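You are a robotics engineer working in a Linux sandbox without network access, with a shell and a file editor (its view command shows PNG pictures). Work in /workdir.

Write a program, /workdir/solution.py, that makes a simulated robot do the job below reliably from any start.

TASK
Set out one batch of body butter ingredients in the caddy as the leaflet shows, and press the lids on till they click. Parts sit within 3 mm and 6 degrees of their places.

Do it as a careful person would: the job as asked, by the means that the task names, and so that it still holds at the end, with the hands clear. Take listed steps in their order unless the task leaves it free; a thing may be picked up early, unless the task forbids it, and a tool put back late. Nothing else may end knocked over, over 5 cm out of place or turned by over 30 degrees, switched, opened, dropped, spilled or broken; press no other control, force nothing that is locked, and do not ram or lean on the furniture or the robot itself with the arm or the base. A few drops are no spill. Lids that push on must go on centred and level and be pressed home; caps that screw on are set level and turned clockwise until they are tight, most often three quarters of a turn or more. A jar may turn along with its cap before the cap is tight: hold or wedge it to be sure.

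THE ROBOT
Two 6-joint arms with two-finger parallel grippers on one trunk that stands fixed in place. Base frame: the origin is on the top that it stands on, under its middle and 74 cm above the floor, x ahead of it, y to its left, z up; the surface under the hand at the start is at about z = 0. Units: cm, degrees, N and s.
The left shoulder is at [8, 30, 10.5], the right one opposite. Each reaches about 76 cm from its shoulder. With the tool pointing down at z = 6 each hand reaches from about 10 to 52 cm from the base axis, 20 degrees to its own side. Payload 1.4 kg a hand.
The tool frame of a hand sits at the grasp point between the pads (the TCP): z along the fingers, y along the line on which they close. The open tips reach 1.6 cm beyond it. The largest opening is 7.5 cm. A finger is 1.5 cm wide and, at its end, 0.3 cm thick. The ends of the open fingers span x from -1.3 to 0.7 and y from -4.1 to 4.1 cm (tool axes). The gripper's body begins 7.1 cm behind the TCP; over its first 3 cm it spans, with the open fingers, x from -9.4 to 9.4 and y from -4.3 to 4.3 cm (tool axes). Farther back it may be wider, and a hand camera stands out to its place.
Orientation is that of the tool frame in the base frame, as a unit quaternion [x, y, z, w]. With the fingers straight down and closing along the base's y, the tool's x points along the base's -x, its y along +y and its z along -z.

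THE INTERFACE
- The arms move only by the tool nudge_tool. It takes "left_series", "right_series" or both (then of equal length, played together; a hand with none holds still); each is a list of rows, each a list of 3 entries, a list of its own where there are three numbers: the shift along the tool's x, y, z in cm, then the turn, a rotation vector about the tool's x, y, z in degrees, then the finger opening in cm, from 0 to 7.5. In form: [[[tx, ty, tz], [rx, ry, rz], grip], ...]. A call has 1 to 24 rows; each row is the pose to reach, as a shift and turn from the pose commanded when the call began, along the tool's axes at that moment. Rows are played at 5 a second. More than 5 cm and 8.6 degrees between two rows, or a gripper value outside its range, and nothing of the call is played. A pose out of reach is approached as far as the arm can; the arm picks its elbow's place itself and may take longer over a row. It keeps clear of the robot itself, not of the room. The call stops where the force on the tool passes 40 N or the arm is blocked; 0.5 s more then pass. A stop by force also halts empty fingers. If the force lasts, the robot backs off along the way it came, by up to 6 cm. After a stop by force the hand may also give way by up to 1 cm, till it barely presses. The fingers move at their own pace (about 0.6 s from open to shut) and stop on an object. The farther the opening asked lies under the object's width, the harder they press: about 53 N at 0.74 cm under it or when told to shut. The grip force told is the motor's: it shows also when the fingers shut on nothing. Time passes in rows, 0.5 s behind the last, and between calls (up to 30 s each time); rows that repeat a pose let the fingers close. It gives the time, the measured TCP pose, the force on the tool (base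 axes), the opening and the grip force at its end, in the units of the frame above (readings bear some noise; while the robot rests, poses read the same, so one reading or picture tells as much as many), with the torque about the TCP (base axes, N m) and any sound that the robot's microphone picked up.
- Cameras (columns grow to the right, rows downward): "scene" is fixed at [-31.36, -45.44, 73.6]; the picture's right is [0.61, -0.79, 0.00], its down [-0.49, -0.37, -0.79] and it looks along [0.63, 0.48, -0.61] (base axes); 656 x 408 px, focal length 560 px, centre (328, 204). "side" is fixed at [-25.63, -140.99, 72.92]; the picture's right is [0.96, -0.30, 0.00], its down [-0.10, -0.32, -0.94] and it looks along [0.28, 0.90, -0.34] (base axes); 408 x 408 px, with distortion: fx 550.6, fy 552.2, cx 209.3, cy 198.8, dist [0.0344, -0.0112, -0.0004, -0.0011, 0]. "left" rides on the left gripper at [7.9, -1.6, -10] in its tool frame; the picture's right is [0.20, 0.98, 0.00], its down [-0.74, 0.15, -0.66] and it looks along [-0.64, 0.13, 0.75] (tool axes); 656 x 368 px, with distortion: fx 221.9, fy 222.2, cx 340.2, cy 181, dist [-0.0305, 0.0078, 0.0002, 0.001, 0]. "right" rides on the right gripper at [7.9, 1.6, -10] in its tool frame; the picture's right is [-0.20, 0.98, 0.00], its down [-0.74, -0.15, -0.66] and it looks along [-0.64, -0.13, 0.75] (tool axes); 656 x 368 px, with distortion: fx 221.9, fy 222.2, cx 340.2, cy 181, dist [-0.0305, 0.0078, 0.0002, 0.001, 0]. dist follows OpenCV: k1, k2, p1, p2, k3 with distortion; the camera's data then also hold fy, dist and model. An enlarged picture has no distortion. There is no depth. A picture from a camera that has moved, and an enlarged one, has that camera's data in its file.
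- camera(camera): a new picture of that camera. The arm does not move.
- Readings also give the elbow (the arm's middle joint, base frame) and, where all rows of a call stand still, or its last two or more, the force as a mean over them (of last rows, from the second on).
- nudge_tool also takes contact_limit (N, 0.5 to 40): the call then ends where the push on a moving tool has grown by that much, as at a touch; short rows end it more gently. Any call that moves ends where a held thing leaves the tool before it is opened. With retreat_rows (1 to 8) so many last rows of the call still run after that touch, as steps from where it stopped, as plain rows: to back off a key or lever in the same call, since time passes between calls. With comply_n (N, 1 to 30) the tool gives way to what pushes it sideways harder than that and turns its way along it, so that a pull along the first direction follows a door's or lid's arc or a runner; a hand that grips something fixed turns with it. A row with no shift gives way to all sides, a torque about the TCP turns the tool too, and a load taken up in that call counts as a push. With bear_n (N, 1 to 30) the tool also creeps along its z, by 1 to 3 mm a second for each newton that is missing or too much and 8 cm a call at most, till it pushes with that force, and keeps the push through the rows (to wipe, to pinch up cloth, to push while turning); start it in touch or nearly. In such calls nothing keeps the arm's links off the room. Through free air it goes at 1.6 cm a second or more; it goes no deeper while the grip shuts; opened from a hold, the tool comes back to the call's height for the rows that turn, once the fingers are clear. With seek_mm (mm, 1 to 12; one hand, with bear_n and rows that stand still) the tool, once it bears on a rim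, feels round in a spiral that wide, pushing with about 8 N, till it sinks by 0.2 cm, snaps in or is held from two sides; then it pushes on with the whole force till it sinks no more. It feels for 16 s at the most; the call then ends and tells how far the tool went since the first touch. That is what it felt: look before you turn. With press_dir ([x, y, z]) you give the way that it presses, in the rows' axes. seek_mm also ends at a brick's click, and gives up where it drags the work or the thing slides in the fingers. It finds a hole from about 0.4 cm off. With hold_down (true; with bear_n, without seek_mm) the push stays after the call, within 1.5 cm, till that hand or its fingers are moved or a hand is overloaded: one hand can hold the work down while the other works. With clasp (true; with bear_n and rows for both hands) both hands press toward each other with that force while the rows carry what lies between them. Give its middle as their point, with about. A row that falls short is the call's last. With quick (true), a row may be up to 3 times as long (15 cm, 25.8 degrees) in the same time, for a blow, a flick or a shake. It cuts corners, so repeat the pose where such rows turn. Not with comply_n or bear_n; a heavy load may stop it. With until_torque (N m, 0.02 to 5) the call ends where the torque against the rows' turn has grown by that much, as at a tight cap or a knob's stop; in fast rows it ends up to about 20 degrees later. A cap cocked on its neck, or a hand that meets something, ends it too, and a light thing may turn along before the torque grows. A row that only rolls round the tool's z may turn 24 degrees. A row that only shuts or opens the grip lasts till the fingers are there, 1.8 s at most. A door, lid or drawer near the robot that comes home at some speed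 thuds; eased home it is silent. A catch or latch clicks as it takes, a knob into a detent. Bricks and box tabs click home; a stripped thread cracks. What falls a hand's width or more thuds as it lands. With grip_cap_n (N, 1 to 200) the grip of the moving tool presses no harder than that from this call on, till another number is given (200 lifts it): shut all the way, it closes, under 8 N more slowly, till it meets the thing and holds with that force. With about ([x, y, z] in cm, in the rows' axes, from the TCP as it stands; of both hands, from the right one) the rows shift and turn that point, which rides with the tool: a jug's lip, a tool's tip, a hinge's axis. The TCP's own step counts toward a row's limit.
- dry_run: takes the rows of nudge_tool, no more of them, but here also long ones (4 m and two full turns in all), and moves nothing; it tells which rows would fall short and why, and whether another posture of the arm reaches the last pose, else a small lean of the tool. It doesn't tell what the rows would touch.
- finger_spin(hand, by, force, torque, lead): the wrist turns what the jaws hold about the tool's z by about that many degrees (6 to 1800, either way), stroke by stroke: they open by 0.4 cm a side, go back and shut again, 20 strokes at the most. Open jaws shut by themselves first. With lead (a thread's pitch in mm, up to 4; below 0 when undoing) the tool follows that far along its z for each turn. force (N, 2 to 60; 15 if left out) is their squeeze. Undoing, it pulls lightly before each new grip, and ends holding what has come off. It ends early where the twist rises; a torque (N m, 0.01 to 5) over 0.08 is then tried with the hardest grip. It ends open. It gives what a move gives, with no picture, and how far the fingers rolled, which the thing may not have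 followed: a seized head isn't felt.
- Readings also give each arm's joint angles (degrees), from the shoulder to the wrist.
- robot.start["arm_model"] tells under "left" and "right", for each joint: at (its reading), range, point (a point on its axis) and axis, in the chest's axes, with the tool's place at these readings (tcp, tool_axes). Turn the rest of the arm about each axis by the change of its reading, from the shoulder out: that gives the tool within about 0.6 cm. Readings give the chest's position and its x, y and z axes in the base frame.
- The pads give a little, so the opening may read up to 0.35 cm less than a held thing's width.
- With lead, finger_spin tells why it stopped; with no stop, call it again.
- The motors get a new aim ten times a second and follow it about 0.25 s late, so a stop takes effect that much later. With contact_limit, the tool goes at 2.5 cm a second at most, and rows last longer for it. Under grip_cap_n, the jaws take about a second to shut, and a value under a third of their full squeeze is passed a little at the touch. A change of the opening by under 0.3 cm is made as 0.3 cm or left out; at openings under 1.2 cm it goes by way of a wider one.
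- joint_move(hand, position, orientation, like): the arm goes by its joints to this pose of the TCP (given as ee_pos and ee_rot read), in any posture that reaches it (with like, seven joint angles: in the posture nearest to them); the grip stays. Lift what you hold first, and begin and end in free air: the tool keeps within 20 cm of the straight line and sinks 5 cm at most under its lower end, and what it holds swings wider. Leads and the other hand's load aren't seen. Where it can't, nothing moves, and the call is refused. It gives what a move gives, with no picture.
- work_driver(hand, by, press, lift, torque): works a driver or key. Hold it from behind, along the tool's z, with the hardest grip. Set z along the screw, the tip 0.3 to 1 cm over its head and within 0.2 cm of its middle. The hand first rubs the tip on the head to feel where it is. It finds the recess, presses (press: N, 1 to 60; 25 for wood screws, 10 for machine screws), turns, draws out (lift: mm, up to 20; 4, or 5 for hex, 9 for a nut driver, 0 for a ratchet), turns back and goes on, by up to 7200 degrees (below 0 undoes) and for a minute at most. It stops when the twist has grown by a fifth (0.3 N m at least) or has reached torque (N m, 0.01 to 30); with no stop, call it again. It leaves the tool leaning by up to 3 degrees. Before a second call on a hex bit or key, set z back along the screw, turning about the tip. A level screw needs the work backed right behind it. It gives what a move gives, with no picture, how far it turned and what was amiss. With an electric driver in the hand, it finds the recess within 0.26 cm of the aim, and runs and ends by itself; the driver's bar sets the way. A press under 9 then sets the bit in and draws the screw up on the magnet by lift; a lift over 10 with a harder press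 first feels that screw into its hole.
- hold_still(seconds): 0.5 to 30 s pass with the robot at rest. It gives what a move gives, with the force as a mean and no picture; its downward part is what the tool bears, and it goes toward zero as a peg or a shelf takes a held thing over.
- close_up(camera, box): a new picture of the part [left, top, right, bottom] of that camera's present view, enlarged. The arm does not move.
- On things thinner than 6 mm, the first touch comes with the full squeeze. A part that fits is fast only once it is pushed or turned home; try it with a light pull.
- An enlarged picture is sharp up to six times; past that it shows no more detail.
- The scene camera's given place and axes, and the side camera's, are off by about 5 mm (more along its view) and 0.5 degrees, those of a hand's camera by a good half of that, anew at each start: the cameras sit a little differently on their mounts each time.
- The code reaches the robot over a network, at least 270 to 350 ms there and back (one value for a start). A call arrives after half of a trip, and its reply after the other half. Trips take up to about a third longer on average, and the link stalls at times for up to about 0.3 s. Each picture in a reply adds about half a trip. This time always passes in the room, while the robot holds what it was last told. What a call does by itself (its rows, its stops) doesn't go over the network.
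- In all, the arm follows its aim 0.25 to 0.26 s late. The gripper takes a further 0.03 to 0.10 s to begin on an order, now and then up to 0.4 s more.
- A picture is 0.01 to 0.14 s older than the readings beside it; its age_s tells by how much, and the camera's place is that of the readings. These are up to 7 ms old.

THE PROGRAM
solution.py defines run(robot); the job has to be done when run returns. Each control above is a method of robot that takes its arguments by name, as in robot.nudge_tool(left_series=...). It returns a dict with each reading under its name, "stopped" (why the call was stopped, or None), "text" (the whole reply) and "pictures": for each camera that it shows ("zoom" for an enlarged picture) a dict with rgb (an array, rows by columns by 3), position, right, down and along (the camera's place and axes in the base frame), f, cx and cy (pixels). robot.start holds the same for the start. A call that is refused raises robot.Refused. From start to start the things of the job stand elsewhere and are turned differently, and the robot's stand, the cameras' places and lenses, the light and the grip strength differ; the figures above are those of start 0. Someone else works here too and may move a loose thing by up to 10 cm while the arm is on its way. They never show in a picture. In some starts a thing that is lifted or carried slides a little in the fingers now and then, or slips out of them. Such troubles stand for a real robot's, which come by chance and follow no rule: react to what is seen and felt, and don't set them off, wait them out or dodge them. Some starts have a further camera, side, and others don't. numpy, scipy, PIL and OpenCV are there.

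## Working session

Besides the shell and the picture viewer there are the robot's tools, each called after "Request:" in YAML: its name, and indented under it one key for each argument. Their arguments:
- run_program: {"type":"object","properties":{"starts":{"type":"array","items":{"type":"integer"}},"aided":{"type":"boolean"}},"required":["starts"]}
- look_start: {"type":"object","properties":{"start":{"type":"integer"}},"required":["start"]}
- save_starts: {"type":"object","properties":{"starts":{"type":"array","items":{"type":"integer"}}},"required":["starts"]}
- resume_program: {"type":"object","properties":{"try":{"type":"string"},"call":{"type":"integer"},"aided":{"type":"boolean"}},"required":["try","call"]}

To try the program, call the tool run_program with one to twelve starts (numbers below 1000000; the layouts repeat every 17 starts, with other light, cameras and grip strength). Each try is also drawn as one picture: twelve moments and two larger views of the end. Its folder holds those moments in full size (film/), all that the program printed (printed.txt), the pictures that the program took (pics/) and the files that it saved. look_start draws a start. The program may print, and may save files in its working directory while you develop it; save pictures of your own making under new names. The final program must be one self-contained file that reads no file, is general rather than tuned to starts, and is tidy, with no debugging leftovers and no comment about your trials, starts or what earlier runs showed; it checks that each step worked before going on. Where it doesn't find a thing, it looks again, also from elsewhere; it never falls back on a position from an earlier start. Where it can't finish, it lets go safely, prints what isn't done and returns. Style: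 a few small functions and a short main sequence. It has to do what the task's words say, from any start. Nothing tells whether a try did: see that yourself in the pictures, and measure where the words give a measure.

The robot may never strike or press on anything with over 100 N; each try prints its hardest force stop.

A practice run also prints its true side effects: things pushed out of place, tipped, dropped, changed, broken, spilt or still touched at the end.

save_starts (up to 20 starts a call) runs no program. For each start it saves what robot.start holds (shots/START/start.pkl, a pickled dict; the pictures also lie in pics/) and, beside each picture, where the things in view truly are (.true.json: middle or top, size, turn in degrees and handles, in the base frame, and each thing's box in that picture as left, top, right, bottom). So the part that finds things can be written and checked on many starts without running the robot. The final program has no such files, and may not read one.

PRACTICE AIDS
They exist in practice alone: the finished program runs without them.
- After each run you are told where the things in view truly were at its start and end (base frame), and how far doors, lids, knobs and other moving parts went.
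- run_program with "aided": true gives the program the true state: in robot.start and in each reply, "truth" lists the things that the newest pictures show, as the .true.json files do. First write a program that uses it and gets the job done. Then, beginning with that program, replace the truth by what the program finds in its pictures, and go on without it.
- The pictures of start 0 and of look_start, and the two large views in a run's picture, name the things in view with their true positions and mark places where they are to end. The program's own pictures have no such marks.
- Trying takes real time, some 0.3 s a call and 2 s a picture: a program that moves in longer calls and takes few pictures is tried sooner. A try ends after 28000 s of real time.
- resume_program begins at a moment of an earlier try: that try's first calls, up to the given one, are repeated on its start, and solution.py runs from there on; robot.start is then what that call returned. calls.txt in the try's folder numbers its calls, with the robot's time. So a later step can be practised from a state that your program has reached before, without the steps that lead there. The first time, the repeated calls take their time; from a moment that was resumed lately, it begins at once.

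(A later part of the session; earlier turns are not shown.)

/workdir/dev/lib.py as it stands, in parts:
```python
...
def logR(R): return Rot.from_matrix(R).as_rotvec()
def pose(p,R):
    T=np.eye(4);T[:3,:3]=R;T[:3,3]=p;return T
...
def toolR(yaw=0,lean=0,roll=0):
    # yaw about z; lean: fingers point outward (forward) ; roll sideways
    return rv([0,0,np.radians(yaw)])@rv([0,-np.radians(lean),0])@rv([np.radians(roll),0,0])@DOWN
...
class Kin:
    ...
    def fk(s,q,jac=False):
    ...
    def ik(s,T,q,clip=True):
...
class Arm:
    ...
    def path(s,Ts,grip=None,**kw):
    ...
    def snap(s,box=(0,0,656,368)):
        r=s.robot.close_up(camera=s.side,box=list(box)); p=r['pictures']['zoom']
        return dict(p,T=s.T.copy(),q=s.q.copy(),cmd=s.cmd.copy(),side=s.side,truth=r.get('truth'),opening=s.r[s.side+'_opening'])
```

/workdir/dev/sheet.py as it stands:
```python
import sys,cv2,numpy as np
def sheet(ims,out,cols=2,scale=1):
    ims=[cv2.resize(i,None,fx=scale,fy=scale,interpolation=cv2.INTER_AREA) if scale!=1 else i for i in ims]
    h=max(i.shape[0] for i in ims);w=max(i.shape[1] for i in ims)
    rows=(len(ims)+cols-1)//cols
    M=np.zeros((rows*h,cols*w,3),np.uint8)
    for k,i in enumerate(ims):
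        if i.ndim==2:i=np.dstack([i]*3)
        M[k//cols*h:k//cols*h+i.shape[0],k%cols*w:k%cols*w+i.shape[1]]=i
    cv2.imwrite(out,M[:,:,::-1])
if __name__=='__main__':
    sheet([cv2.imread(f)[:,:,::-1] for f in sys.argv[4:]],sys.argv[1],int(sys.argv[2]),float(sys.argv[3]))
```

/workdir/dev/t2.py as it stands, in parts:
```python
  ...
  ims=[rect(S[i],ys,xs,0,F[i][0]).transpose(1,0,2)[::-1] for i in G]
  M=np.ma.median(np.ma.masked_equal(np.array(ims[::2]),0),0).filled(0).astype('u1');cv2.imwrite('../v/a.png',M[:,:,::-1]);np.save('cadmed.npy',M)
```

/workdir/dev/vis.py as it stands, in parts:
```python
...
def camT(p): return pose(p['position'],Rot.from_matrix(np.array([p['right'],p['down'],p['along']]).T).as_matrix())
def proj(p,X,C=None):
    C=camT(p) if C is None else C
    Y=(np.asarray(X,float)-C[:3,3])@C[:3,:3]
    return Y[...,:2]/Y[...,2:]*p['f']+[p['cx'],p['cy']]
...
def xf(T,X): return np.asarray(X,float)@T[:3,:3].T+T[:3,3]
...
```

View /workdir/v/b.png

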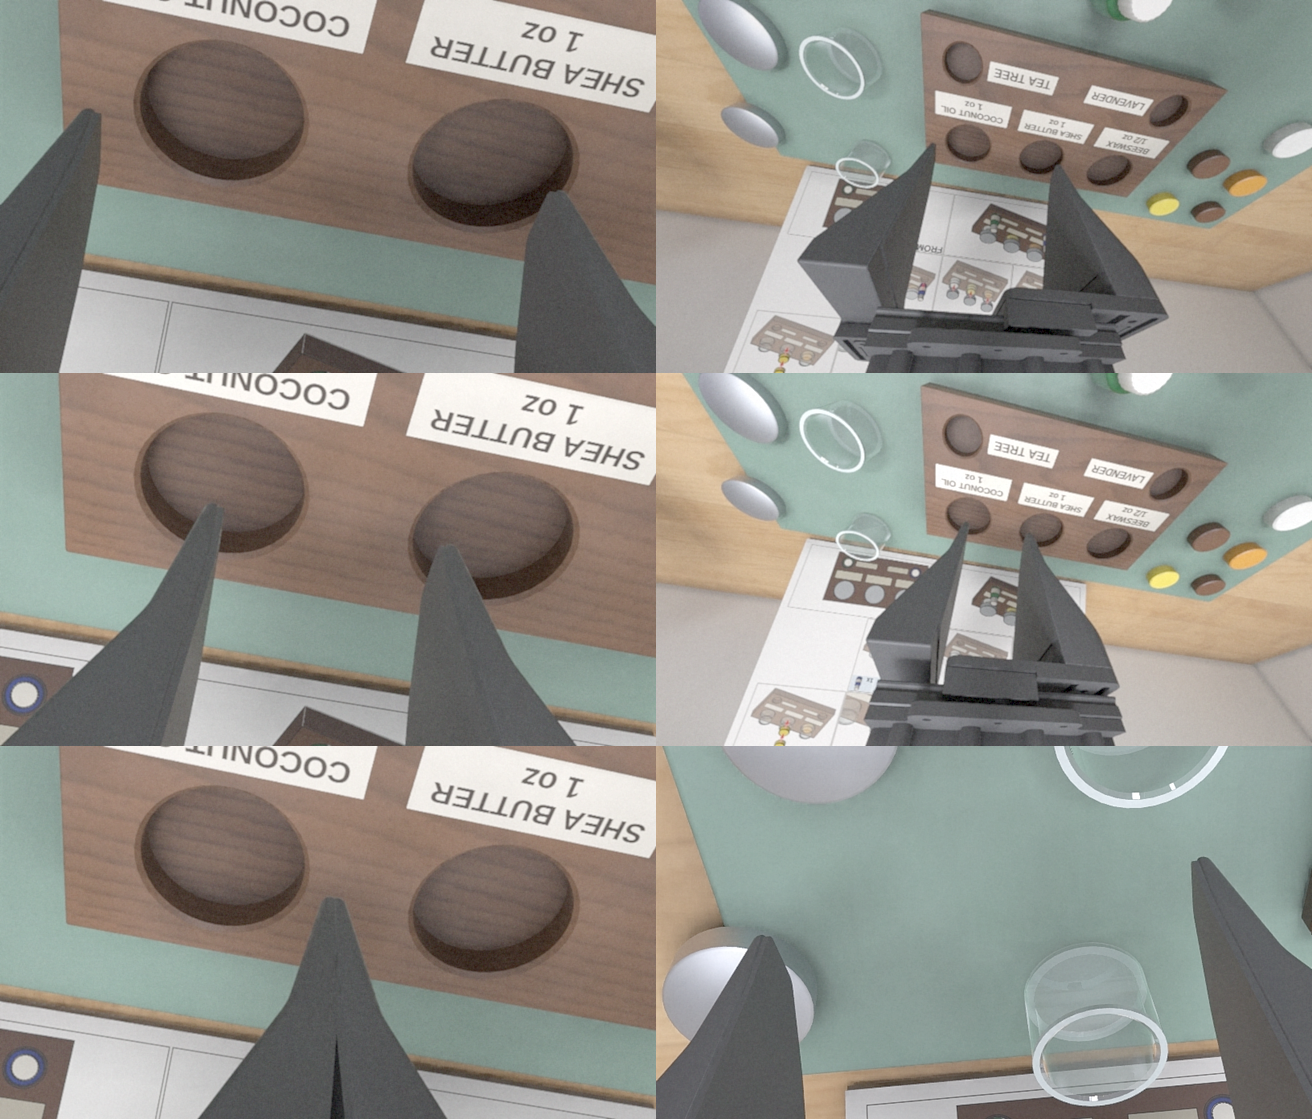

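```bash
cd /workdir/dev; python3 - <<'E'
from vis import *
D=pickle.load(open('/workdir/runs/007_start0/data.pkl','rb'))
g=lambda im:(255*(im/255.)**.55).astype('u1')
out=[]
for k,s in enumerate(D['S']):
    ax=1 if k//2 in(0,2) else 0
    if k%2==0: a=np.arange(-9,9,.04);z=np.arange(-14,4,.04);st=2
    else: a=np.arange(-18,18,.08);z=np.arange(-32,4,.08);st=4
    Z,A=np.meshgrid(z,a,indexing='ij');X=np.zeros(Z.shape+(3,));X[...,ax]=A;X[...,2]=Z
    uv=proj(s,xf(s['T'],X)).astype('f4');im=g(cv2.remap(s['rgb'],uv[...,0],uv[...,1],cv2.INTER_CUBIC))
    for v in range(-32,20,st):
        i=int((v-a[0])/(a[1]-a[0]));cv2.line(im,(i,0),(i,999),(255,0,0) if v==0 else (0,160,255),1);cv2.putText(im,str(v),(i+2,12),0,.4,(255,255,0))
        i=int((v-z[0])/(z[1]-z[0]));cv2.line(im,(0,i),(999,i),(255,0,0) if v==0 else (0,160,255),1);cv2.putText(im,str(v),(2,i-2),0,.4,(255,255,0))
    out.append(im)
sheet(out[::2]+out[1::2],'../v/a.png',3)
E
```

```text
(no output)
```

View /workdir/v/a.png

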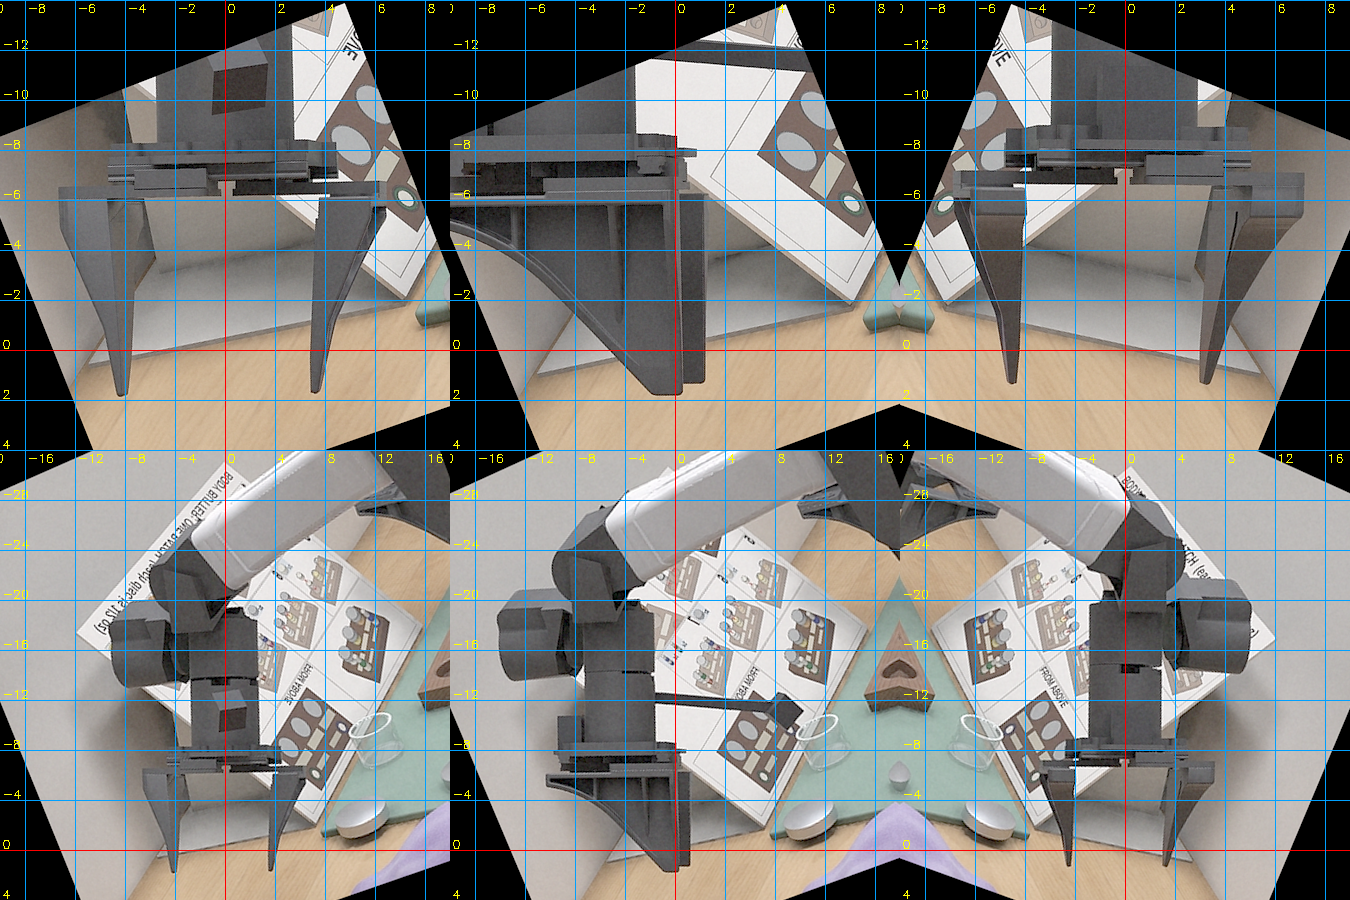

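```bash
cd /workdir/dev; python3 - <<'E'
from vis import *
import json,glob
for f in glob.glob('/workdir/shots/16/pics/*.true.json'):
    for t in json.load(open(f))['things']:
        if t['name'] in('green prep board','recipe leaflet'):print(t)
for s in (4,6):
    for t in json.load(open(f'/workdir/shots/{s}/pics/000_scene.true.json'))['things']:
        if 'vial' in t['name']:print(t)
st=pickle.load(open('/workdir/shots/0/start.pkl','rb'));k=Kin(st,'left')
for z in (3,8,13,18,24):
  for yaw,lean,roll in ((0,0,0),(0,10,0),(0,20,0),(0,30,0),(0,-10,0),(90,0,0),(110,0,0),(90,-20,0),(90,0,-20)):
    ok=[]
    for r in range(6,66):
        q,o=k.ik(pose([6+r,30,z],toolR(yaw,lean,roll)),np.radians([0,10,90,70,90,yaw]))
        if o:ok.append(r)
    print(z,(yaw,lean,roll),(ok[0],ok[-1],len(ok)) if ok else None,end='; ')
  print()
E
```

```text
{'name': 'green prep board', 'centre': [32.6, 29.0, 0.5], 'size': [66.0, 32.0, 1.0], 'yaw': -90.0, 'tilt': 0, 'foot_top_z': [0.0, 1.1], 'box': [154, 197, 270, 249]}
{'name': 'recipe leaflet', 'centre': [60.1, 29.2, 13.3], 'size': [42.0, 19.3, 26.5], 'yaw': -91.0, 'tilt': 0, 'foot_top_z': [0.0, 26.5], 'box': [209, 148, 287, 229]}
{'name': 'green prep board', 'centre': [32.6, 29.0, 0.5], 'size': [66.0, 32.0, 1.0], 'yaw': -90.0, 'tilt': 0, 'foot_top_z': [0.0, 1.1], 'box': [186, 168, 404, 313]}
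{'name': 'recipe leaflet', 'centre': [60.1, 29.2, 13.3], 'size': [42.0, 19.3, 26.5], 'yaw': -91.0, 'tilt': 0, 'foot_top_z': [0.0, 26.5], 'box': [293, 92, 437, 239]}
{'name': 'green prep board', 'centre': [32.6, 29.0, 0.5], 'size': [66.0, 32.0, 1.0], 'yaw': -90.0, 'tilt': 0, 'foot_top_z': [0.0, 1.1], 'box': [591, -17, 689, 119]}
{'name': 'recipe leaflet', 'centre': [60.1, 29.2, 13.3], 'size': [42.0, 19.3, 26.5], 'yaw': -91.0, 'tilt': 0, 'foot_top_z': [0.0, 26.5], 'box': [593, 133, 685, 227]}
{'name': 'green prep board', 'centre': [32.6, 29.0, 0.5], 'size': [66.0, 32.0, 1.0], 'yaw': -90.0, 'tilt': 0, 'foot_top_z': [0.0, 1.1], 'box': [-5, -17, 689, 210]}
{'name': 'recipe leaflet', 'centre': [60.1, 29.2, 13.3], 'size': [42.0, 19.3, 26.5], 'yaw': -91.0, 'tilt': 0, 'foot_top_z': [0.0, 26.5], 'box': [44, 147, 481, 377]}
{'name': 'lavender vial', 'centre': [13.1, 20.3, 1.5], 'size': [2.9, 2.9, 7.0], 'yaw': -88.0, 'tilt': 90, 'foot_top_z': [-0.2, 3.2], 'box': [265, 280, 302, 306]}
{'name': 'tea tree vial', 'centre': [12.7, 15.5, 1.5], 'size': [2.9, 2.9, 7.0], 'yaw': 85.0, 'tilt': 90, 'foot_top_z': [-0.6, 3.5], 'box': [273, 300, 311, 324]}
{'name': 'clove vial', 'centre': [21.6, 37.5, 4.5], 'size': [2.9, 2.9, 7.0], 'yaw': -90.0, 'tilt': 0, 'foot_top_z': [1.0, 8.0], 'box': [279, 198, 293, 227]}
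{'name': 'lavender vial', 'centre': [10.8, -13.6, 1.5], 'size': [2.9, 2.9, 7.0], 'yaw': 89.0, 'tilt': 90, 'foot_top_z': [-0.4, 3.3], 'box': [278, 277, 309, 300]}
{'name': 'tea tree vial', 'centre': [22.0, -12.9, 4.5], 'size': [2.9, 2.9, 7.0], 'yaw': 39.0, 'tilt': 0, 'foot_top_z': [1.0, 8.0], 'box': [324, 243, 334, 266]}
3 (0, 0, 0) (6, 46, 41); 3 (0, 10, 0) (6, 50, 45); 3 (0, 20, 0) (6, 54, 49); 3 (0, 30, 0) (6, 59, 54); 3 (0, -10, 0) (6, 40, 35); 3 (90, 0, 0) (6, 50, 45); 3 (110, 0, 0) (6, 51, 46); 3 (90, -20, 0) (6, 49, 44); 3 (90, 0, -20) (6, 59, 54); 
8 (0, 0, 0) (6, 42, 37); 8 (0, 10, 0) (6, 48, 43); 8 (0, 20, 0) (6, 52, 47); 8 (0, 30, 0) (6, 57, 52); 8 (0, -10, 0) (6, 36, 31); 8 (90, 0, 0) (6, 47, 42); 8 (110, 0, 0) (6, 48, 43); 8 (90, -20, 0) (6, 46, 41); 8 (90, 0, -20) (7, 57, 51); 
13 (0, 0, 0) (7, 37, 31); 13 (0, 10, 0) (6, 44, 39); 13 (0, 20, 0) (6, 50, 45); 13 (0, 30, 0) (6, 55, 50); 13 (0, -10, 0) (10, 28, 19); 13 (90, 0, 0) (11, 41, 31); 13 (110, 0, 0) (12, 43, 32); 13 (90, -20, 0) (12, 41, 30); 13 (90, 0, -20) (9, 55, 47); 
18 (0, 0, 0) (22, 23, 2); 18 (0, 10, 0) (12, 38, 27); 18 (0, 20, 0) (9, 46, 38); 18 (0, 30, 0) (7, 51, 45); 18 (0, -10, 0) None; 18 (90, 0, 0) (26, 27, 2); 18 (110, 0, 0) (28, 28, 1); 18 (90, -20, 0) None; 18 (90, 0, -20) (12, 51, 40); 
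24 (0, 0, 0) None; 24 (0, 10, 0) None; 24 (0, 20, 0) (18, 37, 20); 24 (0, 30, 0) (12, 46, 35); 24 (0, -10, 0) None; 24 (90, 0, 0) None; 24 (110, 0, 0) None; 24 (90, -20, 0) None; 24 (90, 0, -20) (19, 44, 26); 
```

```bash
cd /workdir/dev; cat > t5.py <<'E'
from vis import *
st=pickle.load(open('/workdir/shots/0/start.pkl','rb'));k=Kin(st,'left')
p0=st['pictures']['left'];T0=pose(st['left_ee_pos'],Rot.from_quat(st['left_ee_rot']).as_matrix());H=np.linalg.inv(T0)@camT(p0)
P=dict(f=215.5,cx=341.2,cy=183.7)
mask=np.ones((373,656),'u1');cv2.fillPoly(mask,[np.array([[275,135],[135,255],[180,373],[500,373],[525,315],[400,155],[380,300],[262,300]])],0)
X,Y=np.meshgrid(np.arange(60,-2,-.2),np.arange(75,-15,-.2),indexing='ij');G=np.dstack([X,Y,0*X+2])
V=[(-45,-20,113,75,90,0),(0,-20,113,75,90,0),(45,-20,113,75,90,0),(40,0,92,80,90,0),(-5,0,92,80,90,0),(60,-20,113,80,85,-90),(-50,-20,113,80,95,90),(20,-10,103,80,95,90)]
out=[];tot=0
for v in V:
    q=np.radians(v);q[3]-=np.radians(5);T=k.fk(q);T[0,3]-=2;C=T@H
    uv=proj(P,G,C).astype('f4');Yc=(G-C[:3,3])@C[:3,:3]
    vis=cv2.remap(mask,uv[...,0],uv[...,1],0)*(Yc[...,2]>0)*(np.linalg.norm(Yc,axis=2)<48)
    print(v,T[:3,3].round(1),C[:3,3].round(1),C[:3,2].round(2));tot=tot+vis
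    out.append(vis*200)
out.append(np.clip(tot*70,0,255))
ims=[]
for o in out:
    o=np.dstack([o]*3).astype('u1').copy();cv2.circle(o,(225,270),25,(255,0,0),2);cv2.rectangle(o,(50,50),(425,260),(0,255,0),1);ims.append(o)
sheet(ims,'../v/a.png',3,.7)
E
python3 t5.py
```

```text
(-45, -20, 113, 75, 90, 0) [18.5 44.6 15.7] [12.4 36.  23. ] [ 0.5   0.68 -0.53]
(0, -20, 113, 75, 90, 0) [24.6 30.  15.7] [14.2 28.3 23. ] [ 0.84  0.13 -0.53]
(45, -20, 113, 75, 90, 0) [18.5 15.5 15.7] [10.  21.7 23. ] [ 0.68 -0.5  -0.53]
(40, 0, 92, 80, 90, 0) [25.3 12.1 17.6] [16.7 17.2 25.6] [ 0.7  -0.41 -0.59]
(-5, 0, 92, 80, 90, 0) [31.7 32.4 17.6] [22.  29.9 25.6] [ 0.78  0.2  -0.59]
(60, -20, 113, 80, 85, -90) [18.  11.7 16.2] [23.7 19.2 24.9] [-0.47 -0.59 -0.65]
(-50, -20, 113, 80, 95, 90) [20.9 45.6 16.2] [27.4 39.8 25.6] [-0.53  0.46 -0.71]
(20, -10, 103, 80, 95, 90) [28.6 17.9 17.4] [25.4  9.9 26.8] [ 0.26  0.66 -0.71]
```

View /workdir/v/a.png

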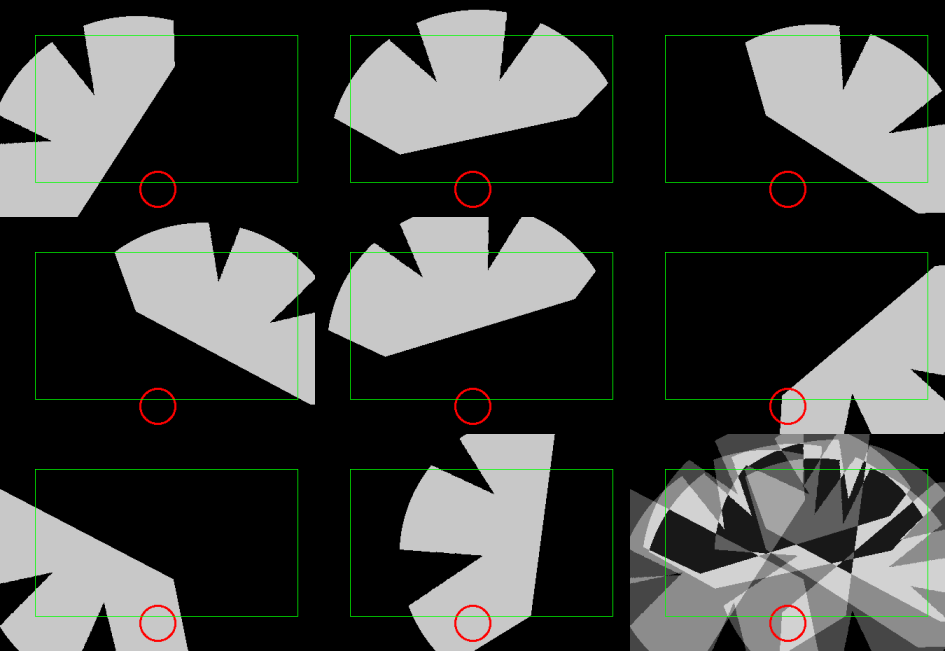

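```bash
cd /workdir; cat > solution.py <<'E'
import sys; sys.path.insert(0,'/workdir/dev')
from vis import *
V=[(0,-20,113,78,90,0),(-40,-20,113,78,90,0),(-50,-20,113,80,95,90),(-15,-15,108,82,85,-80),(40,0,92,82,90,0),(50,-20,113,78,90,0),(55,-15,108,82,95,80),(60,-20,113,80,85,-90),(0,-20,113,78,90,0)]
def jgo(A,q):
    q0=A.kin.ik(A.cmd,A.q,False)[0]
    n=int(np.ceil(np.degrees(np.abs(q-q0)).max()/4))+1
    while True:
        Ts=[A.kin.fk(q0+(q-q0)*k/n) for k in range(n+1)]
        m=max(np.degrees(np.linalg.norm(logR(a[:3,:3].T@b[:3,:3]))) for a,b in zip(Ts,Ts[1:]))
        n2=int(np.ceil(n*m/8.3))
        Ts=[A.kin.fk(q0+(q-q0)*k/max(n2,4)) for k in range(1,max(n2,4)+1)]
        return A.path(Ts+Ts[-1:])
def run(robot):
    S=[];L=Arm(robot,'left'); R=Arm(robot,'right')
    jgo(R,np.radians(V[0]))
    for A in (L,R):
        for i,v in enumerate(V):
            jgo(A,np.radians(v))
            if i==8: S.append(dict(A.snap((250,110,430,211)),view=i));break
            for box in ((0,0,656,368),(0,0,390,220),(266,0,656,220)): S.append(dict(A.snap(box),view=i))
    pickle.dump(dict(S=S,start=robot.start,log=L.log+R.log),open('data.pkl','wb'))
E
df -h /workdir
```

```text
Filesystem      Size  Used Avail Use% Mounted on
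/dev/vda        252G  1.6G   80G   2% /
```

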